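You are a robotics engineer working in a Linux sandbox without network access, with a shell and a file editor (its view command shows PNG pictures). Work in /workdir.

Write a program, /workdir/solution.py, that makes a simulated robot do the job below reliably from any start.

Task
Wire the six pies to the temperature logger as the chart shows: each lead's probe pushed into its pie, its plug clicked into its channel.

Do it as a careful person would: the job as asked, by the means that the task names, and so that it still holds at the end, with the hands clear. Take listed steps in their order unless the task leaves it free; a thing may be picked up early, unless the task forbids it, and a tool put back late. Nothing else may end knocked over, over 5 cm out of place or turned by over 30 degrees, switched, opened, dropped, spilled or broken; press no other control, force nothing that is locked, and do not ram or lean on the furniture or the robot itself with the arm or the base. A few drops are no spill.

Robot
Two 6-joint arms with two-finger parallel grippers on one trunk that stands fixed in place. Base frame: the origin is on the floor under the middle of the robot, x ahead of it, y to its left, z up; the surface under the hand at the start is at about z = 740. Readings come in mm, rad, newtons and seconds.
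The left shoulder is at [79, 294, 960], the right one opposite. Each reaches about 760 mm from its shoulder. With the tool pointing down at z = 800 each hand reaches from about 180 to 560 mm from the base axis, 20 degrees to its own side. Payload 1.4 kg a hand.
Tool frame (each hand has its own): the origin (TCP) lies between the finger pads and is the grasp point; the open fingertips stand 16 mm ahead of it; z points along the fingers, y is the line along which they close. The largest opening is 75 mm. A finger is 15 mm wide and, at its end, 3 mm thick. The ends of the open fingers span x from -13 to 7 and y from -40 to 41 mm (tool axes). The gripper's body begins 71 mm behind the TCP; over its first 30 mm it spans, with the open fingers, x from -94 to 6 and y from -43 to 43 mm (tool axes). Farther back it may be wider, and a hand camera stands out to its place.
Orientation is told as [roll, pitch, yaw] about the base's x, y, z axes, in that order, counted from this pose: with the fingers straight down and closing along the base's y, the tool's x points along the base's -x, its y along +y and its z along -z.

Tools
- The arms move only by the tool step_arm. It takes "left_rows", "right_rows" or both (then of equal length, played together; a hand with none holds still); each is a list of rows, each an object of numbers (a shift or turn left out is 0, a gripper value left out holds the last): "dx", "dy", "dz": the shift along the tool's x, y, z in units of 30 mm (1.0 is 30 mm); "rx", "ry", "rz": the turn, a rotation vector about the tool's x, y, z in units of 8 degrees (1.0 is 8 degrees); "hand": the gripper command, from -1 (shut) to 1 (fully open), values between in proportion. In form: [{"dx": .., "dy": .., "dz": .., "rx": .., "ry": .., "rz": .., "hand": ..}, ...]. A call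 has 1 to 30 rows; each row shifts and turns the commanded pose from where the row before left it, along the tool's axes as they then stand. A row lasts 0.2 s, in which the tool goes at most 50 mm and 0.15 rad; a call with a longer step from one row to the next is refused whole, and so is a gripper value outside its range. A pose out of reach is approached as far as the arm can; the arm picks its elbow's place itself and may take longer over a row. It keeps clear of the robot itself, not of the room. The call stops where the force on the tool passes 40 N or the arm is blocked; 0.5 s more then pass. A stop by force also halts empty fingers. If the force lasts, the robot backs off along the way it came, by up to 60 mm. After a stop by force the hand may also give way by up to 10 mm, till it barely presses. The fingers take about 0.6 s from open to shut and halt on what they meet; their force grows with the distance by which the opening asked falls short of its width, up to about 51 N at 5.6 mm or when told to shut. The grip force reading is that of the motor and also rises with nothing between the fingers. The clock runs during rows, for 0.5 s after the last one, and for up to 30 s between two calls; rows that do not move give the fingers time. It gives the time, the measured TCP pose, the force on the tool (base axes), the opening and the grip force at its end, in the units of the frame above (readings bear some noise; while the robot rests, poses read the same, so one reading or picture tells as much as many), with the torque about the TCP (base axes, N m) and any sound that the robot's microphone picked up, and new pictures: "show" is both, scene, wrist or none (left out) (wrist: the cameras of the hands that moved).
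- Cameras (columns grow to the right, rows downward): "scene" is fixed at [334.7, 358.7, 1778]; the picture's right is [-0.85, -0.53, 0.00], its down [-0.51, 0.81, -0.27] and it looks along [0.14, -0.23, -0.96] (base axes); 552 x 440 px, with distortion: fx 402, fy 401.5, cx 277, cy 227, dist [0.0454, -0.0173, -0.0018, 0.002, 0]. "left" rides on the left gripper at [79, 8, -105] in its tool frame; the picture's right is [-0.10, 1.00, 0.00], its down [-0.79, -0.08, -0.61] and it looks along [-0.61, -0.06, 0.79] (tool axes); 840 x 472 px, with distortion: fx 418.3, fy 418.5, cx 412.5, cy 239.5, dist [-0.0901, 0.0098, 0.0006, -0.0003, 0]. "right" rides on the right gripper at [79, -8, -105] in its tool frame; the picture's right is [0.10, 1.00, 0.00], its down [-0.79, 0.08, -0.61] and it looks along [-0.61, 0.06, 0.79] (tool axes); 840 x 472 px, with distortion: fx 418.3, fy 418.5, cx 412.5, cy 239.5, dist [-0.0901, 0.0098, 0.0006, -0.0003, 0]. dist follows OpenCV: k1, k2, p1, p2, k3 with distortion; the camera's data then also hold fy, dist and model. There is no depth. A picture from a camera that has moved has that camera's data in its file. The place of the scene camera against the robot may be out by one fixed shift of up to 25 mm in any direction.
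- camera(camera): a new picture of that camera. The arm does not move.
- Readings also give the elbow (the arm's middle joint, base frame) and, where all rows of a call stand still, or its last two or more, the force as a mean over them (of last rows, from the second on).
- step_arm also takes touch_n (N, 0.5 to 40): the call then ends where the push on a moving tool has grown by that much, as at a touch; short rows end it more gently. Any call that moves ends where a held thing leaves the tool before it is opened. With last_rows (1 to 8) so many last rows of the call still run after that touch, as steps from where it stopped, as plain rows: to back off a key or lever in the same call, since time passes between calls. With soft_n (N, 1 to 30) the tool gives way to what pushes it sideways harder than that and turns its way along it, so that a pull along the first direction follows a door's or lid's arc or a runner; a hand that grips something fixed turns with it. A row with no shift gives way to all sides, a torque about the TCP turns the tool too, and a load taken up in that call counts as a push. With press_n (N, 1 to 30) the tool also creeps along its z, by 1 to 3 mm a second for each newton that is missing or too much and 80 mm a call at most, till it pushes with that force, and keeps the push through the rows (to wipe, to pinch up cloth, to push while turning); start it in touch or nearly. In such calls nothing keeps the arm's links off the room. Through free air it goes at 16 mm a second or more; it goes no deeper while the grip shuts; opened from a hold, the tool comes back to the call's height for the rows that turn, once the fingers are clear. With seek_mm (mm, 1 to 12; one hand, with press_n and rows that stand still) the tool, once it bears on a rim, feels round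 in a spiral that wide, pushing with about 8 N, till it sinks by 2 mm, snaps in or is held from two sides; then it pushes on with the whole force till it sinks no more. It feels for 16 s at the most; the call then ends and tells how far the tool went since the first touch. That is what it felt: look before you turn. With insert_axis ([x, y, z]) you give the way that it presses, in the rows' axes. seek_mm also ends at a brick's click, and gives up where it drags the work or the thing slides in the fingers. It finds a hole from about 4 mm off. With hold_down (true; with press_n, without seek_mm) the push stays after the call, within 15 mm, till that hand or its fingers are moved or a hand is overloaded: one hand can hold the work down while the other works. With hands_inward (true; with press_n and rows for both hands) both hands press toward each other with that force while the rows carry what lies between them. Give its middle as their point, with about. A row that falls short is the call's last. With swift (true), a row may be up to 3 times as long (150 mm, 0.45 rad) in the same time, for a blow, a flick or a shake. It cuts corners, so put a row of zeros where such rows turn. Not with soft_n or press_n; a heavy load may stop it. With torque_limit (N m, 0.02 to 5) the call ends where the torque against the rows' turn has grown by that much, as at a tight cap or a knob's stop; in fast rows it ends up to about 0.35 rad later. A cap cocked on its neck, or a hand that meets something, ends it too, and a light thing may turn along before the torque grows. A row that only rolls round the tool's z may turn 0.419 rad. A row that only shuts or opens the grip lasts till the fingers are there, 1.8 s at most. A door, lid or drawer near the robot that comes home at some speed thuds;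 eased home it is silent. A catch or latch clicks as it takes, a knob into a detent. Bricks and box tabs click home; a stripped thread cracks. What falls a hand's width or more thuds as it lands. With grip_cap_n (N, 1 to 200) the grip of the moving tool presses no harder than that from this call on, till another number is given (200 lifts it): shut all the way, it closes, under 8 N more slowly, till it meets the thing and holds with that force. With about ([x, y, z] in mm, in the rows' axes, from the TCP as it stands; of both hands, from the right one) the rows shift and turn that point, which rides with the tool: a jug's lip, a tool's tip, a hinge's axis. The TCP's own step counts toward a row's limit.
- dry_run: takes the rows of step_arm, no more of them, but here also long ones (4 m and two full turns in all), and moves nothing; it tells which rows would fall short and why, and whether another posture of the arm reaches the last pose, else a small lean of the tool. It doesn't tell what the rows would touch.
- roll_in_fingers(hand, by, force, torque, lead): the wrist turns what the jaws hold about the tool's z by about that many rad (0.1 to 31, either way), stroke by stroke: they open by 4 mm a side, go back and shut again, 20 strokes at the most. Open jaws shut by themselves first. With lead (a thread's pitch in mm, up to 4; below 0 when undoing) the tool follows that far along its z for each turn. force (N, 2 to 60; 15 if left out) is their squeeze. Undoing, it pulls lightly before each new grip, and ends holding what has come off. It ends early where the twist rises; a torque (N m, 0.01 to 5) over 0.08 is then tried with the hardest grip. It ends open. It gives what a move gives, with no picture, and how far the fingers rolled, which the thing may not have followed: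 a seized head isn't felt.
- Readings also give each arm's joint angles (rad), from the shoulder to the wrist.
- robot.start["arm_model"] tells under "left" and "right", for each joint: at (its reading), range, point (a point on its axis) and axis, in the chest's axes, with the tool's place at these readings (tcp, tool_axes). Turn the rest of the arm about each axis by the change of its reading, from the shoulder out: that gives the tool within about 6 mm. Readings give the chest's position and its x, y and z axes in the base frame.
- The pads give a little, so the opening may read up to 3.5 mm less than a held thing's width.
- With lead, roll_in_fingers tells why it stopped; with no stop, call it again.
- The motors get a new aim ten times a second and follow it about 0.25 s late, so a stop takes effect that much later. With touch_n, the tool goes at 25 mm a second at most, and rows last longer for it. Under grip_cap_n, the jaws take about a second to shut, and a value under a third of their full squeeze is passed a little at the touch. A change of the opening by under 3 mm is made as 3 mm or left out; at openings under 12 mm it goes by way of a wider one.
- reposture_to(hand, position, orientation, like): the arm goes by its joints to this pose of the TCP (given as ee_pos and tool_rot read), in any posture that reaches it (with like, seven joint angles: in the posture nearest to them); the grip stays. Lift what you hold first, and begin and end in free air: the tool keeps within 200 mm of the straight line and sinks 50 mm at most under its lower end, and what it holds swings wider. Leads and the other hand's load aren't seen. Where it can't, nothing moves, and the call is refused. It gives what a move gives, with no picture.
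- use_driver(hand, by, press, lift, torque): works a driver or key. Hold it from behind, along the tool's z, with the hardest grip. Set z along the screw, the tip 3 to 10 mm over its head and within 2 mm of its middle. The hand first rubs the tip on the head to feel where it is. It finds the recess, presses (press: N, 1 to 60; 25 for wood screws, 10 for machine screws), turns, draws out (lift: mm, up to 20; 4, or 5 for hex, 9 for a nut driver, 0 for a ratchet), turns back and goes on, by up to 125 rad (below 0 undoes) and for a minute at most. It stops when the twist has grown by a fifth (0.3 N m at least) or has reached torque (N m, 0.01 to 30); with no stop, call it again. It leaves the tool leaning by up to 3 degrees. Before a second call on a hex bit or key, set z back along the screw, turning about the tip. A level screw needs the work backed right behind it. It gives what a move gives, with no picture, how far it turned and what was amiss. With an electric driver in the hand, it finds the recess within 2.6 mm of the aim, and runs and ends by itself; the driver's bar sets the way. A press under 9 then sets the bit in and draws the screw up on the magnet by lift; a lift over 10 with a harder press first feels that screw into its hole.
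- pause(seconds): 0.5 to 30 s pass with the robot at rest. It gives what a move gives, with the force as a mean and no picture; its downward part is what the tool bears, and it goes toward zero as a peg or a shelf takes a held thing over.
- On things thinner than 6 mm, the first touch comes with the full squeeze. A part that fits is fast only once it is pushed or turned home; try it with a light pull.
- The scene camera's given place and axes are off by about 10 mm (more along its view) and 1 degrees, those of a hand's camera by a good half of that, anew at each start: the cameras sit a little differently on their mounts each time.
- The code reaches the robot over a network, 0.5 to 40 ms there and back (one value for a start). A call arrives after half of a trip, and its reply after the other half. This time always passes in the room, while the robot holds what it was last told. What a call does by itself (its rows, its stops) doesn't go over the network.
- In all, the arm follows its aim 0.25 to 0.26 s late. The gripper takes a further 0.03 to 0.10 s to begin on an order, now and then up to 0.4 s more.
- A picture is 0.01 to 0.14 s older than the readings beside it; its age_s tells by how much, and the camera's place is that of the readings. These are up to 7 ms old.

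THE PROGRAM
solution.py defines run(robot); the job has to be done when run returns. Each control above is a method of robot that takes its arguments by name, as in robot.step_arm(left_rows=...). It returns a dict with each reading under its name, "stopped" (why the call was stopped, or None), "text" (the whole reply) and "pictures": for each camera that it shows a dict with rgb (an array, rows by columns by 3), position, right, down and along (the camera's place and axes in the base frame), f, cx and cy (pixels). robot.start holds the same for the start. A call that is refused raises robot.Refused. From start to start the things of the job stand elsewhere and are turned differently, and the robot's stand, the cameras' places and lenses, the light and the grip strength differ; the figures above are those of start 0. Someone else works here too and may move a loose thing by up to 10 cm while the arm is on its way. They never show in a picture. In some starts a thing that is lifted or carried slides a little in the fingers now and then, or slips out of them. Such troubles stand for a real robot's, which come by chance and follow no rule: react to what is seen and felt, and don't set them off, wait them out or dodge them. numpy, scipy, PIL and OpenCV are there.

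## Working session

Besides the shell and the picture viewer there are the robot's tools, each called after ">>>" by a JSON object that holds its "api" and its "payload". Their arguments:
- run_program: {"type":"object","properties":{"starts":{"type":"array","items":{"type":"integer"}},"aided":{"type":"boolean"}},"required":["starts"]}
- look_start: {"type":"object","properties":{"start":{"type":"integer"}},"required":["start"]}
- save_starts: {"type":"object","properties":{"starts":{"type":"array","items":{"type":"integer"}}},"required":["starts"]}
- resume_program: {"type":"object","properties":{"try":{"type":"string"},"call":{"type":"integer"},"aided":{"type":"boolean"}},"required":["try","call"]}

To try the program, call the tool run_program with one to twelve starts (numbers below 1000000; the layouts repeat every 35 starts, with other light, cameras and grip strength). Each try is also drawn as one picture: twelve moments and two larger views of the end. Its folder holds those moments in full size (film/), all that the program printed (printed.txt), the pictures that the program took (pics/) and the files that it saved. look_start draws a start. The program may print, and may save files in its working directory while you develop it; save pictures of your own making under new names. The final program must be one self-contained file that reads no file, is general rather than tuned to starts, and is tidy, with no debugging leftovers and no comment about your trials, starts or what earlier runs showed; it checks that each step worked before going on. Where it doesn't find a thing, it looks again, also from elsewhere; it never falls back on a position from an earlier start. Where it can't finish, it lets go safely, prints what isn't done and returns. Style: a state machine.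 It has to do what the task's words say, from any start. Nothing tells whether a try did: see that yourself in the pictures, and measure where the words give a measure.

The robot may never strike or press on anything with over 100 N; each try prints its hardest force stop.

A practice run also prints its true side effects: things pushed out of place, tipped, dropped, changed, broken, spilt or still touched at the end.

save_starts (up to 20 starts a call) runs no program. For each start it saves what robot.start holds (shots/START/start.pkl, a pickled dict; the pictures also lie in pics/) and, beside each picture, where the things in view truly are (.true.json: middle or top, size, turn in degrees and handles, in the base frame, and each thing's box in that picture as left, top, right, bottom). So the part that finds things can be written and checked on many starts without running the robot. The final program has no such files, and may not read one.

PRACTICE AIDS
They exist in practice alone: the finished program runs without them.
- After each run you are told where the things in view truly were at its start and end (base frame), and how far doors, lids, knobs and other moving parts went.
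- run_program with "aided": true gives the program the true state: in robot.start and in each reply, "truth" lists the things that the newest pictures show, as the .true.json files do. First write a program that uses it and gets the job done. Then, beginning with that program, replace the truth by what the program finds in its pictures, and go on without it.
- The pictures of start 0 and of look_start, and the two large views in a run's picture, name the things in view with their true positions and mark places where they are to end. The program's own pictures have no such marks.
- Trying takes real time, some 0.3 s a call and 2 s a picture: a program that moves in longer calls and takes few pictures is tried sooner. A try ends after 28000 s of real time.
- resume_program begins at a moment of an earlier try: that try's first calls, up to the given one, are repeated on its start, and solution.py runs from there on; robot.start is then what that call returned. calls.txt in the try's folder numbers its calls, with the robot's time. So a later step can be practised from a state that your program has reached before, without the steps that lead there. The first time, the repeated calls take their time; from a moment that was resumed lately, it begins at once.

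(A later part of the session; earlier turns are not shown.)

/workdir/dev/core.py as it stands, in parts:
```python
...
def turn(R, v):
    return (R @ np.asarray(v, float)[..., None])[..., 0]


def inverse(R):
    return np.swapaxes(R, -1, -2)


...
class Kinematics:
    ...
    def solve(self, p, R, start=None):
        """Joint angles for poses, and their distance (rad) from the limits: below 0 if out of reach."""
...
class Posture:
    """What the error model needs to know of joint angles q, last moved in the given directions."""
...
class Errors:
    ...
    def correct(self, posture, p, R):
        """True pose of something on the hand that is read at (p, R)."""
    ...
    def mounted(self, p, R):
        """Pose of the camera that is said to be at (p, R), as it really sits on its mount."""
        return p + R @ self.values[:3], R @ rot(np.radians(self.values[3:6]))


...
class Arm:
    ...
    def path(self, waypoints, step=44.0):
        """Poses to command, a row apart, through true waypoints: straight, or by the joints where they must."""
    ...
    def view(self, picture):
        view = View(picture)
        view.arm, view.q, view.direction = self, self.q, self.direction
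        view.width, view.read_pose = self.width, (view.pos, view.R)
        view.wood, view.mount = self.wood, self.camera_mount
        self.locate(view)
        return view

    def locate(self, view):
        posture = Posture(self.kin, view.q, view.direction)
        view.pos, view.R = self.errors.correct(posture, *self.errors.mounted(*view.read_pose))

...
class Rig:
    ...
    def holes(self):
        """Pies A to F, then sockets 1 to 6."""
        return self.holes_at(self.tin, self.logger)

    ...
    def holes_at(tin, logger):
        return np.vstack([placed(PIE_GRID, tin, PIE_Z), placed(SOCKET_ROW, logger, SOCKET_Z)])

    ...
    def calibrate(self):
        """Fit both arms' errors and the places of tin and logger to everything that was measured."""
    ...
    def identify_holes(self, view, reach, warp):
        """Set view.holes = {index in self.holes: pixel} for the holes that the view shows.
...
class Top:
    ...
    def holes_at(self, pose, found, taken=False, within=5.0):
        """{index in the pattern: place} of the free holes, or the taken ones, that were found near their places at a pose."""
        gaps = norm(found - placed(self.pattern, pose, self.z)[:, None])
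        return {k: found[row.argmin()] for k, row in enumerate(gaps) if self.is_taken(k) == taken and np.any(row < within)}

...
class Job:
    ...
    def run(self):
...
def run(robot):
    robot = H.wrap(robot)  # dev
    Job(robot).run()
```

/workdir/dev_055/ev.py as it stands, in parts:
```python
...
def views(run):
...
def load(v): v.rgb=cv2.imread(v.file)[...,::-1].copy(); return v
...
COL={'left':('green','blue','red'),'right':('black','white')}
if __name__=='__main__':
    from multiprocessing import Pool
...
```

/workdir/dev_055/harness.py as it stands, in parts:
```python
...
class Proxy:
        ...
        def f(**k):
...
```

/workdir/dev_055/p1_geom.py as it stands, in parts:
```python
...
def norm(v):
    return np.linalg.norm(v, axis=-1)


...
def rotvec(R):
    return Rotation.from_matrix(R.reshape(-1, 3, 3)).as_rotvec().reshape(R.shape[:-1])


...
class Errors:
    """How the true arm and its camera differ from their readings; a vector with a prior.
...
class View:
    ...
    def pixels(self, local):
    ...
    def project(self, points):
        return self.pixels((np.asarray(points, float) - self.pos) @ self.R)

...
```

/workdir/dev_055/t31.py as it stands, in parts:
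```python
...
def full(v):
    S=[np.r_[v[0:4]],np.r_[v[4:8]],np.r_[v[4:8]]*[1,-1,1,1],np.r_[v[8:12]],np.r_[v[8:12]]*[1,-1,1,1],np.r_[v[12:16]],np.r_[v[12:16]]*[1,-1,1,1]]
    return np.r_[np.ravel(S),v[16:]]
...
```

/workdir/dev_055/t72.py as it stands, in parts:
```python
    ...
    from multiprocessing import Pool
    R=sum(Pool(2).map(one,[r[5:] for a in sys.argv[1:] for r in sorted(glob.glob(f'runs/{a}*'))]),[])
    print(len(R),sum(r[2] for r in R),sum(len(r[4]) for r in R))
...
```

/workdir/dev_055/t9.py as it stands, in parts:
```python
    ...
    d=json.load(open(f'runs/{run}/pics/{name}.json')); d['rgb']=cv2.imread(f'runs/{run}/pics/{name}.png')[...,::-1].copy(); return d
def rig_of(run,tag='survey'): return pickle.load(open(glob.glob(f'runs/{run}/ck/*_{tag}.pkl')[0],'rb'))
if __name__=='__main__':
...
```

View /workdir/tmp/m.png

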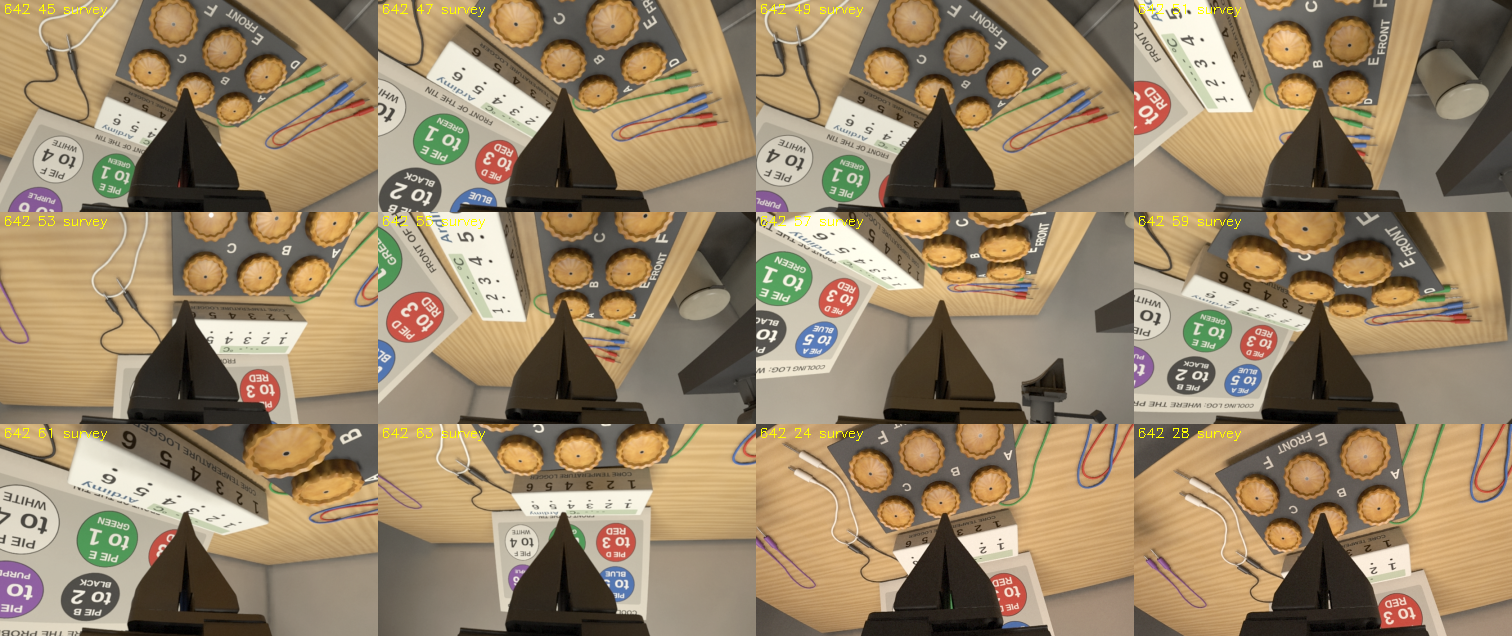

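```bash
cd /workdir; grep -n -B2 -A62 "^class Posture" dev/p1_geom.py; cat > dev/t80.py <<'E'
import sys; sys.path.insert(0,'dev')
from ev import *
H.log=print
job=pickle.load(open(glob.glob('runs/059_start642/ck/*')[0],'rb')); rig=job.rig; arm=rig.right
print(rig.tin,rig.logger)
for a in rig.arms:
    p,R=a.camera_mount
    print(a.name,[(pt[1].round(),(rig.lens.pixels((pt-p)@R)-uv).round(1).tolist()) for pt,uv in a.fingertips])
    print((a.errors.values-Errors.MEAN)/Errors.SPREAD)
vs=[load(v) for v in views('059_start642') if v.arm=='right' and 44<v.n<64]
arm.sightings=[]; arm.errors=Errors(Errors.MEAN.copy()); rig.calibrate()
for v in vs:
    v.arm=arm; arm.locate(v); p0,R0=v.pos,v.R
    h=rig.identify_holes(v,60,.18)
    print(v.n,list(map(int,h)),v.pos-p0,np.degrees(rotvec(v.R@R0.T)),'q',np.degrees(v.q),v.direction, len(h) and norm(v.project(rig.holes[list(h)])-np.array(list(h.values()))))
E
python3 dev/t80.py
```

```text
134-
135-
136:class Posture:
137-    """What the error model needs to know of joint angles q, last moved in the given directions."""
138-
139-    MIDDLE = np.array([.5, .5, 1.3, 1.1, 1.57, 0])
140-
141-    def __init__(self, kin, q, direction):
142-        p, R, self.points, self.axes = kin.forward(q)
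143-        P, A = self.points, self.axes
144-        masses = [(1.0, (P[..., 1, :] + P[..., 2, :]) / 2), (.9, (P[..., 2, :] + P[..., 3, :]) / 2),
145-                  (.4, P[..., 4, :]), (.4, P[..., 5, :]), (.7, p + R @ [-40, 0, -90])]
146-        torque = np.zeros(np.shape(q))
147-        for link, (mass, centre) in enumerate(masses):
148-            moment = np.cross(centre[..., None, :] - P, -9.81e-3 * mass * UP)
149-            torque += np.sum(moment * A, -1) * (np.arange(6) <= link + 1)
150-        d = q - self.MIDDLE
151-        self.terms = np.stack([np.ones_like(d), d, np.sin(2 * d), np.cos(2 * d), torque,
152-                               np.tanh(torque / .1), direction + 0 * d], -2)
153-        along = np.stack([np.broadcast_to([1.0, 0, 0], p.shape), A[..., 0, :], unit(P[..., 2, :] - P[..., 1, :]),
154-                          A[..., 4, :], A[..., 3, :], A[..., 4, :]], -2)
155-        self.across = np.stack([along, np.cross(A, along)], -3)
156-
157-
158-class Errors:
159-    """How the true arm and its camera differ from their readings; a vector with a prior.
160-
161-    It holds the camera's mount, a shift of the arm's base, each joint's angle error as a sum
162-    of the terms of Posture, and the skew of each joint's axis. Angles are in degrees."""
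163-
164-    MEAN = np.concatenate([np.zeros(9), np.zeros(24), [0, 0, .3, .3, 0, 0], [0, .05, 0, .1, .05, .05],
165-                           [-.11, -.04, 0, -.03, -.08, -.02], np.zeros(12)])
166-    SPREAD = np.concatenate([[7, 7, 9, .9, .9, .9, 1.5, 1.5, 1.5], [2] * 6, [.9] * 6, [.3] * 12,
167-                             [.01, .2, .3, .6, .5, .3], [.01, .1, .1, .2, .25, .4], [.04] * 6, [.4] * 12])
168-
169-    def __init__(self, values):
170-        self.values = values
171-
172-    @property
173-    def strain(self):
174-        """How unlikely such errors are: the sum of their squares, each in units of its spread."""
175-        return np.sum(((self.values - self.MEAN) / self.SPREAD) ** 2)
176-
177-    def correct(self, posture, p, R):
178-        """True pose of something on the hand that is read at (p, R)."""
179-        x = self.values
180-        angle = np.sum(posture.terms * x[9:51].reshape(7, 6), -2)
181-        skew = np.sum(posture.across * x[51:].reshape(2, 6, 1), -3)
182-        turns = rot(np.radians(posture.axes * angle[..., None] + skew))
183-        for k in range(5, -1, -1):
184-            pivot = posture.points[..., k, :]
185-            p, R = pivot + turn(turns[..., k, :, :], p - pivot), turns[..., k, :, :] @ R
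186-        return p + x[6:9], R
187-
188-    def mounted(self, p, R):
189-        """Pose of the camera that is said to be at (p, R), as it really sits on its mount."""
190-        return p + R @ self.values[:3], R @ rot(np.radians(self.values[3:6]))
191-
192-
193-# ---------------------------------------------------------------- pictures
194-
195-class View:
196-    """A picture with its camera's lens and pose (pos, and R with the columns right, down, along)."""
197-
198-    def __init__(self, picture):
[435.4  40.4  -1.4] [585.   29.   -3.6]
left [(np.float64(-39.0), [0.1, 0.2]), (np.float64(39.0), [0.0, 0.1]), (np.float64(-24.0), [0.3, -0.3]), (np.float64(24.0), [-0.3, -0.0]), (np.float64(-39.0), [0.2, 0.4]), (np.float64(39.0), [-0.0, 0.1]), (np.float64(-24.0), [0.2, -0.3]), (np.float64(24.0), [-0.3, -0.0])]
[-0.2 -0.2 -0.2  0.1 -0.9  0.1  0.   0.4  0.2  0.1 -0.1 -0.   0.1  0.5  0.5  0.4  0.2  0.2  0.1 -0.   0.   0.2  0.1 -0.2 -0.  -0.1 -0.3 -0.1  0.2  0.3  0.7  0.1 -0.1  0.  -0.1 -0.3  0.1 -0.1  0.
  0.  -0.  -0.   0.1  0.2  0.  -1.3  0.6  0.4 -0.7  0.3 -0.4  0.1  0.  -0.2  0.1  0.2  0.2  1.   0.1  0.  -0.3  0.4 -0.2]
right [(np.float64(-39.0), [0.0, 0.0]), (np.float64(39.0), [0.1, 0.1]), (np.float64(-24.0), [0.1, 0.0]), (np.float64(24.0), [-0.2, -0.1]), (np.float64(-39.0), [-0.0, 0.0]), (np.float64(39.0), [0.2, 0.1]), (np.float64(-24.0), [0.1, 0.0]), (np.float64(24.0), [-0.2, -0.1])]
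[-0.  -0.2  0.1 -0.1  0.1 -0.2 -0.  -0.4  0.2  0.2  0.2 -0.5  1.6 -0.3 -1.6  2.2 -0.2 -0.7  1.3 -0.6 -0.2  1.4 -0.1 -0.1  0.8 -0.4 -0.1 -0.4  0.1 -0.6 -0.1 -0.2 -0.3  0.   0.1 -0.7 -0.3  0.2  0.
  0.   0.  -0.   0.2  0.6  0.   0.2  0.   0.   0.4  0.   0.   0.1  0.  -0.3 -0.1  0.3 -0.1  0.5  0.1 -0.2 -0.2  0.2  0.3]
45 [0, 1, 2, 3, 4, 5, 9, 10, 11] [  4.9 -10.5   6. ] [-1.8  2.1  3.1] q [38.8 48.  42.8 82.4 90.7 20.1] [ 1.  1. -1.  1.  1.  1.] [0.  0.  0.1 0.1 0.  0.  0.1 0.  0. ]
47 [0, 1, 2, 3, 4, 7, 8, 9, 10, 11] [-0.5 -7.2  6.2] [-1.5  2.1  3.6] q [38.  54.3 35.9 75.4 89.8  2.5] [-1.  1. -1. -1. -1. -1.] [0.  0.  0.  0.1 0.  0.1 0.  0.  0.  0. ]
49 [0, 2, 3, 4, 5, 9, 10, 11] [  9.1 -11.3   6.3] [-1.7  1.7  3. ] q [40.2 46.4 49.3 76.3 88.  16.6] [ 1. -1.  1.  1. -1.  1.] [0.1 0.1 0.1 0.1 0.  0.  0.1 0. ]
51 [0, 1, 3, 4, 6, 7, 8, 9, 10] [ 0.1 -2.2  4.9] [-1.5  2.3  4.2] q [ 42.   56.5  31.7  79.2  86.8 -32. ] [ 1.  1. -1.  1. -1. -1.] [0.1 0.1 0.1 0.1 0.1 0.1 0.1 0.  0.1]
53 [0, 1, 2, 3, 4, 6, 7, 8, 9, 10] [ 4.7 -8.3  6.3] [-1.3  2.   3. ] q [27.8 42.4 55.  75.4 89.3 36.8] [-1. -1.  1. -1.  1.  1.] [0.1 0.1 0.  0.1 0.  0.  0.  0.  0.  0.1]
55 [1, 3, 4, 6, 7, 8, 9, 10] [ 6.4 -2.2  2.9] [-1.   2.   3.6] q [ 32.8  50.1  43.4  70.1  79.3 -43.7] [ 1.  1. -1. -1. -1. -1.] [0.1 0.1 0.1 0.  0.1 0.1 0.  0.1]
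57 [0, 1, 2, 3, 4, 6, 7, 8, 9, 10, 11] [15.  -5.4  0. ] [-1.2  0.5  2.7] q [ 25.2  14.3 112.6  12.5  64.2 -27.2] [-1. -1.  1. -1. -1.  1.] [0.2 0.1 0.2 0.1 0.2 0.1 0.  0.1 0.  0.1 0.1]
59 [0, 1, 2, 3, 4, 5, 6, 7, 8, 9, 10, 11] [13.9 -9.3  1.4] [-2.5  0.9  3.1] q [ 42.3  17.1 113.7  11.2  93.4   5.9] [ 1.  1.  1. -1.  1.  1.] [0.1 0.2 0.3 0.1 0.1 0.1 0.1 0.1 0.1 0.1 0.1 0.1]
61 [6, 7, 8, 9, 10, 11] [ 8.1 -8.1 -1.7] [-2.5 -0.3  2.9] q [32.5 42.5 77.5 21.3 92.8  5.6] [-1.   1.  -1.   1.  -0.7  0.2] [0. 0. 0. 0. 0. 0.]
63 [0, 1, 2, 6, 7, 8, 9, 10, 11] [  3.6 -11.8   0.8] [-3.6  1.8  2.8] q [ 50.7  39.3  62.4  60.7 118.1  66.5] [ 1. -1. -1.  1.  1.  1.] [0.  0.  0.  0.  0.1 0.1 0.  0.1 0. ]
```

```bash
cd /workdir; cat >> dev/t80.py <<'E'
def report():
    print('strain',round(arm.errors.strain,1),round(rig.left.errors.strain,1),[round(float(norm(v.project(rig.holes[list(v.holes)])-np.array(list(v.holes.values()))).mean()),1) for v in arm.sightings])
for v in vs:
    arm.locate(v); print(v.n,'predicted off',round(float(norm(v.project(rig.holes[list(v.holes)])-np.array(list(v.holes.values()))).mean()),1),end=' ')
    arm.sightings.append(v); rig.calibrate(); report()
print((arm.errors.values-Errors.MEAN)/Errors.SPREAD)
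E
python3 dev/t80.py | tail -13
```

```text
63 [0, 1, 2, 6, 7, 8, 9, 10, 11] [  3.6 -11.8   0.8] [-3.6  1.8  2.8] q [ 50.7  39.3  62.4  60.7 118.1  66.5] [ 1. -1. -1.  1.  1.  1.] [0.  0.  0.  0.  0.1 0.1 0.  0.1 0. ]
45 predicted off 17.5 strain 3.3 7.4 [0.1]
47 predicted off 15.1 strain 42.2 9.9 [0.6, 0.4]
49 predicted off 10.4 strain 97.7 9.4 [0.2, 0.7, 0.8]
51 predicted off 19.2 strain 149.3 11.8 [0.5, 0.6, 1.5, 1.3]
53 predicted off 9.6 strain 140.8 12.7 [0.6, 0.8, 2.0, 1.6, 0.8]
55 predicted off 15.6 strain 181.4 11.2 [1.2, 1.1, 2.0, 2.6, 1.1, 1.4]
57 predicted off 40.8 strain 160.6 11.5 [1.3, 1.0, 3.1, 3.5, 1.4, 1.7, 1.0]
59 predicted off 10.6 strain 174.8 9.5 [1.1, 1.1, 3.1, 4.3, 1.3, 1.6, 0.9, 0.4]
61 predicted off 17.5 strain 240.7 10.8 [2.2, 0.6, 5.1, 2.7, 1.4, 1.4, 1.6, 0.4, 1.7]
63 predicted off 8.0 strain 199.6 10.2 [2.0, 1.0, 6.3, 3.3, 1.8, 1.7, 1.5, 0.6, 1.5, 1.8]
[ 0.5 -1.2  0.2 -3.4 -1.5 -0.5  0.1  1.2  1.4  0.  -0.9 -1.5  2.4 -1.2 -1.8  2.1 -1.9 -0.8  0.7  0.5  1.8  0.9 -0.5 -0.9  1.8  0.5 -0.1 -4.   0.8 -3.3 -1.7 -2.4  2.1  0.   0.8  0.9  2.2  1.1 -0.
  0.  -0.  -0.1  0.2  1.  -0.1 -6.3  0.8 -0.3  0.8  0.5 -1.3 -2.1 -0.7 -5.5 -2.3  0.7  0.2  2.2  0.  -1.6  2.1 -1.2  1.5]
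```

```bash
cd /workdir; cat >> dev/t80.py <<'E'
S0=Errors.SPREAD.copy()
np.set_printoptions(precision=2)
for name,idx,val in (('dir',slice(45,51),.5),('tanh',slice(39,45),1),('lin',slice(15,33),4)):
    Errors.SPREAD=S0.copy(); Errors.SPREAD[idx]=val
    for a in rig.arms: a.errors=Errors(Errors.MEAN.copy())
    for _ in range(4): rig.calibrate()
    print(name,end=' '); report(); print(arm.errors.values[idx],rig.left.errors.values[idx],rig.tin,rig.logger)
E
python3 dev/t80.py | tail -7; sed -n 43,63p runs/059_start642/trace.txt | cut -c1-250
```

```text
  0.  -0.  -0.1  0.2  1.  -0.1 -6.3  0.8 -0.3  0.8  0.5 -1.3 -2.1 -0.7 -5.5 -2.3  0.7  0.2  2.2  0.  -1.6  2.1 -1.2  1.5]
dir strain 202.8 6.8 [1.5, 0.7, 3.2, 3.2, 1.6, 2.2, 1.8, 0.7, 1.4, 1.9]
[-0.54 -0.02  0.    0.07 -0.34 -0.5 ] [-0.17 -0.01  0.01 -0.09 -0.06 -0.06] [430.15  26.34  -2.84] [579.7   11.08  -4.64]
tanh strain 197.3 10.6 [2.2, 0.9, 6.0, 3.2, 1.9, 1.7, 1.6, 0.7, 1.5, 1.8]
[ 0.   -0.3  -0.63  1.15  0.54 -0.29] [ 0.    0.1  -0.16  0.28  0.07  0.13] [431.41  27.73  -2.67] [580.98  13.03  -4.5 ]
lin strain 183.0 8.8 [0.9, 0.7, 5.9, 1.5, 1.0, 1.7, 1.1, 0.6, 1.1, 2.6]
[-4.12 -8.05 -4.81 -6.37 -6.67  3.88  2.    2.65  1.31  4.07  5.29 -1.76 -9.24  2.01 -1.34  0.8  -3.26  1.01] [ 0.14  0.34  0.29 -1.21  1.39 -0.05  0.   -0.04  0.05  0.81 -0.94 -0.03 -0.32 -0.18  0.14  0.71 -0.19 -0.03] [428.21  23.47  -3.29] [577.41   6.96  -5.13]
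43 35.4 step_arm {'left_rows': 9} [276.1, 353.3, 947.2] F[-1.4, -1.9, -0.8] w0.0 g43.5 left joints allow a turn about the tool's z of: [1.92, -2.443]
44 37.5 step_arm {'right_rows': 8} [401.9, -8.0, 949.3] F[-6.3, -5.2, -4.7] w0.0 g43.3 right joints allow a turn about the tool's z of: [1.745, -2.443]
45 37.5 camera {'camera': 'right'}
46 38.9 step_arm {'right_rows': 3} [449.7, 7.9, 929.5] F[3.3, 1.6, 0.9] w0.0 g44.2 right joints allow a turn about the tool's z of: [2.094, -2.094]
47 38.9 camera {'camera': 'right'}
48 40.0 step_arm {'right_rows': 2} [393.9, 6.6, 934.6] F[-4.3, -3.2, -2.5] w0.0 g43.4 right joints allow a turn about the tool's z of: [1.745, -2.443]
49 40.0 camera {'camera': 'right'}
50 42.1 step_arm {'right_rows': 7} [440.5, 23.5, 929.8] F[-0.2, -0.5, -0.3] w0.0 g43.7 right joints allow a turn about the tool's z of: [2.618, -1.396]
51 42.1 camera {'camera': 'right'}
52 45.9 step_arm {'right_rows': 12} [439.4, -68.0, 940.4] F[3.1, 2.4, 1.7] w0.0 g43.4 right joints allow a turn about the tool's z of: [1.396, -2.793]
53 45.9 camera {'camera': 'right'}
54 49.7 step_arm {'right_rows': 12} [486.6, -23.4, 932.0] F[3.0, 2.7, 2.1] w0.0 g43.2 right joints allow a turn about the tool's z of: [2.967, -1.222]
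55 49.7 camera {'camera': 'right'}
56 51.7 step_arm {'right_rows': 5} [433.7, -63.8, 915.0] F[4.2, 2.1, 0.2] w0.0 g43.4 right joints allow a turn about the tool's z of: [2.618, -1.571]
57 51.7 camera {'camera': 'right'}
58 53.1 step_arm {'right_rows': 4} [385.4, -10.8, 880.9] F[-1.7, -1.2, 0.2] w0.0 g43.8 right joints allow a turn about the tool's z of: [1.92, -2.269]
59 53.1 camera {'camera': 'right'}
60 54.5 step_arm {'right_rows': 4} [531.5, -4.3, 869.3] F[-6.7, -3.9, 0.3] w0.0 g43.5 right joints allow a turn about the tool's z of: [1.92, -2.094]
61 54.5 camera {'camera': 'right'}
62 56.5 step_arm {'right_rows': 7} [406.7, 56.0, 939.7] F[-1.8, -3.7, -0.5] w0.0 g44.1 right joints allow a turn about the tool's z of: [0.873, -3.316]
63 56.5 camera {'camera': 'right'}
```

```bash
cd /workdir; cat > dev/t81.py <<'E'
# per-view play of joints, from the calibration views
import sys; sys.path.insert(0,'dev')
from ev import *
H.log=lambda *a:0
def calibrate(self,PLAY):
    size = len(Errors.MEAN); data = []
    for arm in self.arms:
        views = arm.sightings
        seen = [(i, k, uv) for i, view in enumerate(views) for k, uv in view.holes.items()]
        stack = lambda get: np.array([get(view) for view in views])
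        posture = Posture(arm.kin, stack(lambda v: v.q), stack(lambda v: v.direction)) if views else None
        data.append((posture, stack(lambda v: v.read_pose[0]), stack(lambda v: v.read_pose[1]),[np.array(c) for c in zip(*seen)], [np.array(c) for c in zip(*arm.fingertips)]))
    def misfit(x, which):
        posture, p, R, seen, tips = data[which]
        scaled = x[6 + which * size:][:size]
        errors, parts = Errors(Errors.MEAN + scaled * Errors.SPREAD), [np.zeros((0, 2))]
        p, R = errors.correct(posture, *errors.mounted(p, R)); index, hole, uv = seen
        points = self.holes_at(x[:3], x[3:6])[hole]
        parts.append((self.lens.pixels(turn(inverse(R[index]), points - p[index])) - uv) / .7)
        p, R = errors.mounted(*self.arms[which].mount)
        parts.append((self.lens.pixels((tips[0] - p) @ R) - tips[1]) / .5)
        return np.r_[np.vstack(parts).ravel(), scaled]
    x = np.concatenate([self.tin,self.logger,np.zeros(2*size)]); ns=[np.zeros(6*len(a.sightings)) for a in self.arms]; out=[0,0]
    for it in range(10):
        N=len(x)+len(ns[0])+len(ns[1]); normal=np.diag(np.r_[np.full(6,1e-3),np.zeros(2*size),np.ones(N-len(x))]); g=np.zeros(N)
        for w in (0,1):
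            free = np.r_[:6, 6 + w * size:6 + (w + 1) * size]; r=misfit(x,w)
            J = np.array([misfit(x + 1e-3 * (np.arange(len(x)) == k), w) - r for k in free]) / 1e-3
            idx=np.repeat(data[w][3][0],2); idx=np.r_[idx,np.full(len(r)-len(idx),-1)]
            Jn=np.vstack([J[15:21]/2*PLAY[:,None]*(idx==i) for i in range(len(ns[w])//6)])
            e=r+ns[w]@Jn; out[w]=np.sqrt(np.mean(e[:-size]**2))*.7
            trust=np.r_[1/(1+e[:-size]**2/16),np.ones(size)]
            J=np.vstack([J,Jn]); free=np.r_[free,len(x)+w*len(ns[0])+np.arange(len(ns[w]))]
            normal[np.ix_(free,free)]+=J*trust@J.T; g[free]+=J*trust@r
        s=np.linalg.solve(normal,g); x=x-s[:len(x)]; ns=np.split(-s[len(x):],[len(ns[0])])
    for w,a in enumerate(self.arms):
        sc=x[6+w*size:][:size]; E=Errors.MEAN+sc*Errors.SPREAD
        pl=ns[w].reshape(-1,6)*PLAY+np.array([v.direction for v in a.sightings])*E[45:51]
        yield a,np.sum(sc**2),out[w],pl
def go(run):
    cks=sorted(glob.glob(f'runs/{run}/ck/*'),key=lambda f:int(f.split('/')[-1].split('_')[0]))
    rig=pickle.load(open(cks[0],'rb')).rig; vs=[v for v in views(run) if v.tag=='survey' and v.n<70]
    for a in rig.arms:
        a.sightings=[]
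        if '642' in run: a.errors=Errors(Errors.MEAN.copy())
        for v in [v for v in vs if v.arm==a.name and v.width<5][-10:]:
            load(v); v.arm=a; a.locate(v)
            if len(rig.identify_holes(v,60,.18))>=4: a.sightings.append(v)
    s=''
    for a,st,rms,pl in calibrate(rig,np.array([.5,.03,.03,.05,.3,.3])):
        d=np.array([v.direction for v in a.sightings])
        s+=f'{run[9:]} {a.name[0]} strain {st:3.0f} rms {rms:.2f} q0 '+' '.join(f"{'+' if k>0 else '-'}:{p:5.2f}" for p,k in zip(pl[:,0],d[:,0]))+f' ptp {np.ptp(pl,axis=0).round(2).tolist()}\n'
    return s
if __name__=='__main__':
    from multiprocessing import Pool
    print(''.join(Pool(2).map(go,[r[5:] for a in sys.argv[1:] for r in sorted(glob.glob(f'runs/{a}*'))])))
E
python3 dev/t81.py 059 055
```

```text
631 l strain  11 rms 0.18 q0 +:-0.12 -: 0.10 -: 0.03 -: 0.18 +:-0.27 -: 0.03 +:-0.17 -: 0.18 +: 0.03 ptp [0.45, 0.08, 0.02, 0.05, 0.3, 0.12]
631 r strain   7 rms 0.13 q0 +:-0.01 -: 0.07 +:-0.04 +:-0.25 -: 0.16 +:-0.13 -: 0.04 +:-0.04 -: 0.15 +:-0.07 ptp [0.41, 0.07, 0.03, 0.11, 0.21, 0.22]
632 l strain   9 rms 0.14 q0 +: 0.01 -: 0.08 -: 0.13 +:-0.11 -: 0.20 +:-0.23 -: 0.04 +:-0.16 -: 0.11 +: 0.02 ptp [0.43, 0.05, 0.04, 0.07, 0.27, 0.25]
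632 r strain  12 rms 0.13 q0 +:-0.06 +: 0.03 -:-0.02 +:-0.17 -: 0.19 +:-0.15 -: 0.05 +:-0.10 -:-0.01 +:-0.01 ptp [0.37, 0.06, 0.03, 0.13, 0.31, 0.25]
635 l strain   7 rms 0.25 q0 +:-0.09 -: 0.09 +:-0.09 +:-0.09 -: 0.17 -: 0.03 +:-0.15 -: 0.04 +: 0.09 ptp [0.32, 0.08, 0.01, 0.05, 0.28, 0.33]
635 r strain  13 rms 0.10 q0 +: 0.11 -: 0.08 +:-0.15 +:-0.21 -: 0.27 +:-0.31 -: 0.00 +:-0.09 -: 0.09 +: 0.06 ptp [0.58, 0.07, 0.03, 0.11, 0.34, 0.23]
638 l strain   6 rms 0.16 q0 +: 0.06 -: 0.16 -: 0.02 +:-0.18 -: 0.06 +:-0.11 -: 0.21 +:-0.15 -:-0.03 +: 0.04 ptp [0.39, 0.09, 0.01, 0.04, 0.26, 0.15]
638 r strain   6 rms 0.24 q0 +:-0.04 -: 0.12 +:-0.17 +:-0.21 -: 0.22 +:-0.25 -: 0.02 +:-0.11 -: 0.15 +: 0.01 ptp [0.47, 0.07, 0.01, 0.11, 0.24, 0.15]
639 l strain   8 rms 0.13 q0 +:-0.07 -: 0.02 -:-0.07 +:-0.17 -: 0.23 +:-0.15 -: 0.09 +:-0.19 -: 0.15 +: 0.25 ptp [0.44, 0.09, 0.04, 0.07, 0.39, 0.17]
639 r strain   6 rms 0.09 q0 +:-0.08 -: 0.03 +:-0.16 +:-0.13 -: 0.20 +:-0.21 -: 0.04 +: 0.06 -: 0.10 +:-0.09 ptp [0.41, 0.08, 0.08, 0.12, 0.24, 0.16]
640 l strain  12 rms 0.11 q0 +:-0.17 -: 0.01 -: 0.12 +:-0.15 -: 0.11 +:-0.13 -: 0.00 +:-0.11 -: 0.19 +: 0.03 ptp [0.36, 0.11, 0.03, 0.14, 0.32, 0.2]
640 r strain   9 rms 0.12 q0 +: 0.03 +: 0.07 +:-0.14 +:-0.10 -: 0.15 +:-0.26 -:-0.13 +:-0.13 -: 0.09 ptp [0.41, 0.13, 0.04, 0.11, 0.35, 0.13]
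642 l strain   9 rms 0.15 q0 -: 0.15 +:-0.12 +:-0.17 -: 0.17 +:-0.41 -: 0.03 +:-0.06 -: 0.22 +: 0.02 +:-0.01 ptp [0.62, 0.08, 0.13, 0.14, 0.38, 0.3]
642 r strain  37 rms 0.24 q0 +:-0.35 -: 0.64 +:-0.65 +: 0.93 -:-0.07 +: 0.22 -:-0.01 +:-0.41 -:-0.07 +:-0.44 ptp [1.58, 0.11, 0.1, 0.15, 0.38, 0.67]
644 l strain  11 rms 0.14 q0 +:-0.11 -: 0.10 +:-0.03 +:-0.17 -: 0.07 -: 0.12 +:-0.09 -: 0.14 +:-0.08 ptp [0.31, 0.04, 0.12, 0.05, 0.44, 0.2]
644 r strain  11 rms 0.10 q0 +:-0.12 -: 0.11 -: 0.12 +:-0.24 -: 0.19 +:-0.27 -: 0.04 +:-0.20 -: 0.16 +: 0.03 ptp [0.46, 0.08, 0.01, 0.1, 0.33, 0.2]
645 l strain  12 rms 0.18 q0 +: 0.02 -: 0.09 +:-0.21 +: 0.03 -: 0.17 +:-0.17 -: 0.06 +:-0.07 -: 0.08 +:-0.08 ptp [0.38, 0.03, 0.06, 0.09, 0.42, 0.32]
645 r strain   6 rms 0.11 q0 +:-0.21 -: 0.05 +:-0.06 +:-0.18 -: 0.20 +:-0.19 -: 0.08 +:-0.12 -: 0.12 +: 0.07 ptp [0.41, 0.02, 0.05, 0.15, 0.34, 0.47]
646 l strain   8 rms 0.10 q0 +: 0.06 -: 0.10 -: 0.06 +:-0.15 -: 0.17 +:-0.22 -:-0.00 +:-0.17 -: 0.18 +: 0.03 ptp [0.4, 0.07, 0.03, 0.06, 0.25, 0.17]
646 r strain   6 rms 0.10 q0 +: 0.01 +:-0.22 +:-0.01 +:-0.22 -: 0.18 +:-0.16 -:-0.10 +:-0.14 -: 0.20 +:-0.01 ptp [0.42, 0.08, 0.01, 0.08, 0.28, 0.27]
647 l strain   8 rms 0.14 q0 +:-0.12 -: 0.05 -: 0.16 +:-0.26 -: 0.18 +:-0.12 -: 0.02 +: 0.04 -: 0.11 +:-0.01 ptp [0.43, 0.1, 0.02, 0.08, 0.38, 0.21]
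647 r strain   6 rms 0.10 q0 +:-0.03 -: 0.04 -: 0.05 +:-0.26 -: 0.25 +:-0.12 -: 0.03 +:-0.05 -: 0.08 +:-0.02 ptp [0.51, 0.09, 0.01, 0.06, 0.25, 0.17]
648 l strain  11 rms 0.19 q0 +:-0.05 -: 0.18 +:-0.06 +:-0.22 -: 0.25 +:-0.21 -:-0.10 +:-0.08 -: 0.14 +:-0.04 ptp [0.48, 0.06, 0.07, 0.12, 0.37, 0.12]
648 r strain   7 rms 0.10 q0 +:-0.07 -: 0.10 -:-0.02 +:-0.06 -: 0.32 +:-0.21 -:-0.06 +:-0.11 -: 0.17 +:-0.01 ptp [0.53, 0.11, 0.03, 0.12, 0.34, 0.21]
595 l strain  10 rms 0.13 q0 +: 0.01 -: 0.14 +:-0.12 +:-0.14 -: 0.07 +:-0.14 -: 0.09 +:-0.13 -: 0.09 +:-0.08 ptp [0.28, 0.08, 0.03, 0.09, 0.47, 0.1]
595 r strain  10 rms 0.10 q0 +:-0.09 -:-0.05 +:-0.08 +:-0.19 -: 0.25 +:-0.16 -: 0.08 +:-0.03 -: 0.04 +: 0.08 ptp [0.44, 0.11, 0.02, 0.07, 0.29, 0.16]
598 l strain   6 rms 0.11 q0 +: 0.03 -: 0.10 +:-0.13 +:-0.25 -: 0.18 +:-0.19 -: 0.08 +: 0.02 -:-0.01 +:-0.07 ptp [0.43, 0.07, 0.04, 0.08, 0.33, 0.18]
598 r strain  10 rms 0.12 q0 +:-0.03 -:-0.15 -: 0.22 +:-0.19 -: 0.28 +:-0.23 -: 0.06 +:-0.12 -: 0.15 +: 0.03 ptp [0.51, 0.04, 0.02, 0.13, 0.24, 0.15]
599 l strain  10 rms 0.10 q0 +:-0.07 -: 0.19 -:-0.09 +:-0.13 -: 0.15 +:-0.15 -: 0.10 +:-0.12 -: 0.15 +:-0.03 ptp [0.34, 0.08, 0.02, 0.07, 0.23, 0.16]
599 r strain   7 rms 0.09 q0 +: 0.04 -: 0.12 -: 0.13 +:-0.26 -: 0.20 +:-0.21 -: 0.12 +:-0.14 -: 0.05 +: 0.01 ptp [0.46, 0.08, 0.01, 0.08, 0.26, 0.24]
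601 l strain  10 rms 0.10 q0 +:-0.14 +: 0.12 +:-0.12 +:-0.04 -: 0.03 +:-0.06 -: 0.11 +:-0.20 -: 0.14 +:-0.15 ptp [0.35, 0.1, 0.01, 0.06, 0.4, 0.14]
601 r strain   5 rms 0.11 q0 +:-0.13 +: 0.13 +:-0.13 +:-0.19 -: 0.18 +:-0.22 -: 0.05 +:-0.18 -: 0.07 +: 0.02 ptp [0.41, 0.09, 0.04, 0.05, 0.24, 0.12]
602 l strain   9 rms 0.17 q0 +:-0.17 -: 0.09 +:-0.17 +:-0.25 -: 0.17 +:-0.24 -:-0.01 +:-0.12 -: 0.26 +: 0.09 ptp [0.51, 0.09, 0.06, 0.11, 0.28, 0.15]
602 r strain   6 rms 0.16 q0 +:-0.06 -: 0.14 +:-0.11 +:-0.16 -: 0.19 +:-0.21 -: 0.03 +:-0.09 -: 0.16 +: 0.01 ptp [0.41, 0.1, 0.02, 0.1, 0.27, 0.18]
606 l strain   7 rms 0.17 q0 +:-0.11 -: 0.14 -: 0.18 +:-0.25 -: 0.18 +:-0.23 -: 0.15 +:-0.11 -: 0.13 +:-0.00 ptp [0.44, 0.11, 0.01, 0.05, 0.29, 0.21]
606 r strain  13 rms 0.12 q0 +:-0.13 +:-0.16 +:-0.01 +:-0.19 -: 0.11 +:-0.24 -: 0.05 +:-0.02 -: 0.09 +:-0.05 ptp [0.36, 0.09, 0.04, 0.12, 0.26, 0.31]
608 l strain  11 rms 0.11 q0 +:-0.10 -: 0.04 -: 0.10 +:-0.08 -: 0.10 +:-0.18 -: 0.10 +:-0.15 -: 0.14 +:-0.00 ptp [0.32, 0.09, 0.06, 0.12, 0.32, 0.16]
608 r strain   6 rms 0.13 q0 +:-0.04 -: 0.10 +:-0.11 +:-0.20 -: 0.13 +:-0.13 -: 0.08 +:-0.13 -: 0.06 +: 0.01 ptp [0.33, 0.07, 0.03, 0.12, 0.32, 0.23]
614 l strain   6 rms 0.09 q0 +:-0.02 -: 0.13 -: 0.09 +:-0.31 -: 0.18 +:-0.25 -: 0.01 +:-0.14 -: 0.21 +: 0.03 ptp [0.52, 0.08, 0.01, 0.09, 0.3, 0.18]
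614 r strain  14 rms 0.10 q0 +: 0.04 -: 0.11 +:-0.06 +:-0.24 -: 0.18 +:-0.18 -: 0.02 +:-0.16 -: 0.09 +: 0.04 ptp [0.42, 0.07, 0.03, 0.05, 0.26, 0.15]
617 l strain   7 rms 0.27 q0 +:-0.05 -: 0.12 -: 0.14 +:-0.27 -:-0.05 +:-0.17 -: 0.03 +: 0.04 -: 0.15 +: 0.03 ptp [0.42, 0.07, 0.04, 0.08, 0.23, 0.22]
617 r strain   8 rms 0.13 q0 +:-0.05 -: 0.10 -: 0.12 +:-0.23 -: 0.24 +:-0.22 -:-0.00 +:-0.05 -: 0.12 +:-0.08 ptp [0.48, 0.09, 0.02, 0.11, 0.36, 0.13]
623 l strain  10 rms 0.12 q0 +:-0.06 -: 0.08 -: 0.05 +:-0.26 -: 0.14 +:-0.21 -: 0.01 +:-0.07 -: 0.20 +:-0.03 ptp [0.47, 0.12, 0.02, 0.12, 0.27, 0.1]
623 r strain  13 rms 0.16 q0 +: 0.06 -: 0.12 +:-0.17 +:-0.25 -: 0.13 +:-0.04 -: 0.08 +:-0.15 -: 0.11 +: 0.03 ptp [0.39, 0.09, 0.03, 0.13, 0.28, 0.23]
626 l strain   9 rms 0.13 q0 +:-0.16 -: 0.10 +:-0.20 +:-0.04 -: 0.09 +:-0.18 -: 0.07 +:-0.12 -: 0.14 +:-0.05 ptp [0.34, 0.09, 0.04, 0.19, 0.33, 0.18]
626 r strain   7 rms 0.09 q0 +:-0.14 -: 0.14 +:-0.17 +: 0.07 -: 0.20 +:-0.14 -: 0.08 +:-0.14 -: 0.04 +:-0.01 ptp [0.37, 0.04, 0.03, 0.09, 0.25, 0.13]
627 l strain   7 rms 0.11 q0 +:-0.07 -: 0.10 +:-0.21 +:-0.22 -: 0.12 +:-0.20 -: 0.08 +:-0.18 -: 0.19 +: 0.03 ptp [0.41, 0.11, 0.03, 0.08, 0.32, 0.15]
627 r strain  13 rms 0.13 q0 +:-0.01 -: 0.11 +:-0.06 +:-0.09 -: 0.20 +:-0.24 -: 0.15 +:-0.17 -: 0.07 +:-0.01 ptp [0.45, 0.07, 0.04, 0.05, 0.34, 0.23]
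```

```bash
cd /workdir; grep -H "calibrated" runs/0*/log.txt | sed 's|runs/||; s|/log.txt:| |' | awk '{split($1,a,"start"); k=a[2]" "$5; if(!(k in s)||1){s[k]=$1" "$5" "$6" "int($7)}} END{n=0; for(k in s){n++; split(s[k],b," "); if(b[3]<9||b[4]>36) print s[k]}; print n, "arms"}' | sort; grep -c "odd view" runs/0[3-5]*/log.txt | grep -v ":0"
```

```text
033_start175 right 7 37
040_start467 right 6 22
054_start532 right 8 26
054_start557 right 10 37
059_start642 right 3 18
166 arms
runs/033_start175/log.txt:2
runs/039_start451/log.txt:1
runs/040_start461/log.txt:1
runs/040_start467/log.txt:4
runs/054_start531/log.txt:1
runs/054_start557/log.txt:1
runs/055_start623/log.txt:1
runs/059_start642/log.txt:9
```

```bash
cd /workdir; grep -n -A75 "STATE black_probe_hover" runs/059_start638/log.txt | grep -v -E "nudge|as before" | cut -c1-170 | head -90
```

```text
53:[100 98] STATE black_probe_hover cpu6
54-[100 98] stance [49.1  0. ] merit 1.00
55-[103 100] marks 1 [3, 0] [3, 0] [ 0.4 -0.9 -0.5  0. ] merit 7.9
56-[103 100] STATE black_probe_enter cpu6
58-[105 102] in hand [-0.9  0.2  8.6] swing 35.5 skew 0.4 farther 4.6 q0.77 gain0.02 seen0.79 w10.5 needle 1.00
60-[105 102] marks 1 [3, 1, 0] [3, 1, 0] [ 0.4 -0.1  0.5  0. ] merit 12.0
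61-[108 105] brush 4.7 room 0.43
62-[109 110] brushed [ 5.3 -4.8 -7. ] [ 4.6  4.  -2.1]
63-[113 114] TROUBLE the black probe is not in the fingers
64-[113 114] STATE black_probe_recover cpu6 [360.0, 45.0, 822.0] 2
65-[115 115] STATE black_probe_regrip cpu6
66-[118 118] stance [49.1  0. ] merit 1.00
67-[122 120] standing 45 [  2.3  -1.8 -15.8] q0.46
70-[125 123] standing 22 [-1.2  0.9  8.9] q0.64
72-[127 124] standing 8 [ 1.5 -1.2 -0.2] q0.58
74-[130 126] TROUBLE the black probe is not in the fingers
75-[130 126] STATE black_probe_recover cpu7 [360.0, 45.0, 822.0] 2
76-[132 127] STATE black_probe_regrip cpu7
77-[135 130] stance [49.1  0. ] merit 1.00
78-[139 133] standing 45 [  1.3  -1.  -11.4] q0.58
80-[141 134] standing 22 [ 1.6 -1.3  3.9] q0.61
83-[144 137] standing 8 [ 0.4 -0.3 -3.5] q0.54
85-[147 139] in hand [3.6 0.3 3.4] swing 32.4 skew -1.1 farther -12.6 q0.57 gain0.08 seen0.64 w8.8 needle 1.00
86-[147 139] STATE black_probe_push cpu7
87-[149 140] press 8 depth 17.1 [ 3.4  5.  -0.1] [-0.2  1.4  4.8] 3 None False
88-[150 142] TROUBLE the black probe has left the fingers
89-[150 142] STATE black_probe_recover cpu7 [360.0, 44.0, 822.0] 1
90-[152 142] STATE black_probe_regrip cpu7
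91-[155 146] stance [49.1  0. ] merit 1.00
92-[159 148] standing 45 [-0.4  0.3 -0.6] q0.67
95-[162 151] standing 22 [-1.2  0.9 -0.4] q0.57
97-[164 152] standing 8 [ 0.8 -0.7  4. ] q0.64
100-[168 155] in hand [4.3 0.4 5.3] swing 33.0 skew -1.0 farther -9.3 q0.63 gain0.15 seen0.71 w9.7 needle 1.00
101-[168 155] STATE black_probe_push cpu8
102-[170 156] press 8 depth 12.4 [5.2 4.4 0. ] [0.3 1.6 4.2] 3 None False
103-[171 157] TROUBLE the black probe has left the fingers
104-[171 157] STATE black_probe_recover cpu8 [360.0, 43.0, 822.0] 2
105-[173 158] STATE black_probe_retreat cpu8
106-[179 167] match tin [0. 0. 0.] 0.23 votes 0 doubt 0.00
107-[179 167] match tin [ -9.1  -9.9 -12. ] 0.80 votes 6 doubt 0.22
108-[179 167] match tin [-86.9  12.6 -12. ] 0.72 votes 3 doubt 0.22
109-[179 167] match tin [ 11.9  68.4 -12. ] 0.66 votes 4 doubt 0.22
110-[179 167] MOVED tin [ -9.   -9.8 -11.2] [0, 1, 2, 3, 4, 5]
111-[181 169] match logger [0. 0. 0.] 0.79 votes 6 doubt 0.00
112-[181 169] match logger [ 2.8 -1.8  0. ] 0.82 votes 6 doubt 0.08
113-[181 169] match logger [ 6.6 34.   0. ] 0.64 votes 5 doubt 0.22
114-[181 169] match logger [ -0.9 -37.6   0. ] 0.62 votes 5 doubt 0.22
115-[182 171] empty set()
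116-[182 171] STATE choose cpu8 [360.0, 43.0, 822.0] 2
117-[182 171] STATE black_plug_seek cpu8
118-[184 173] ends black | plug [ 406.4 -125.4  745.9] 88 q0.76 s1.11 l0.38 f1.00 True
119-[186 175] ends black | plug [ 403.5 -122.8  745.9] 90 q0.87 s1.16 l0.36 f1.00 True
120-[186 175] STATE black_plug_approach cpu9 [410.0, -117.0, 747.0] 85
121-[186 175] grasp plan [24.  0.] gap 9 room 0.80 cost 10
122-[186 175] grasp plan [24.  0.] gap 9 room 0.80 cost 10
123-[189 178] level q0.81 pitched 15 q0.88
124-[189 178] refit [ 1.3 -6.   3.4] 94.7 q0.88 seen1.00
125-[189 178] STATE black_plug_pick cpu10
126-[189 178] landing [18.5 18.5] [11. 11.]
127-[191 180] level q0.65 pitched 6 q0.85
128-[191 180] refit [-1.   7.6 -3.4] 95.6 q0.65 seen1.00
```

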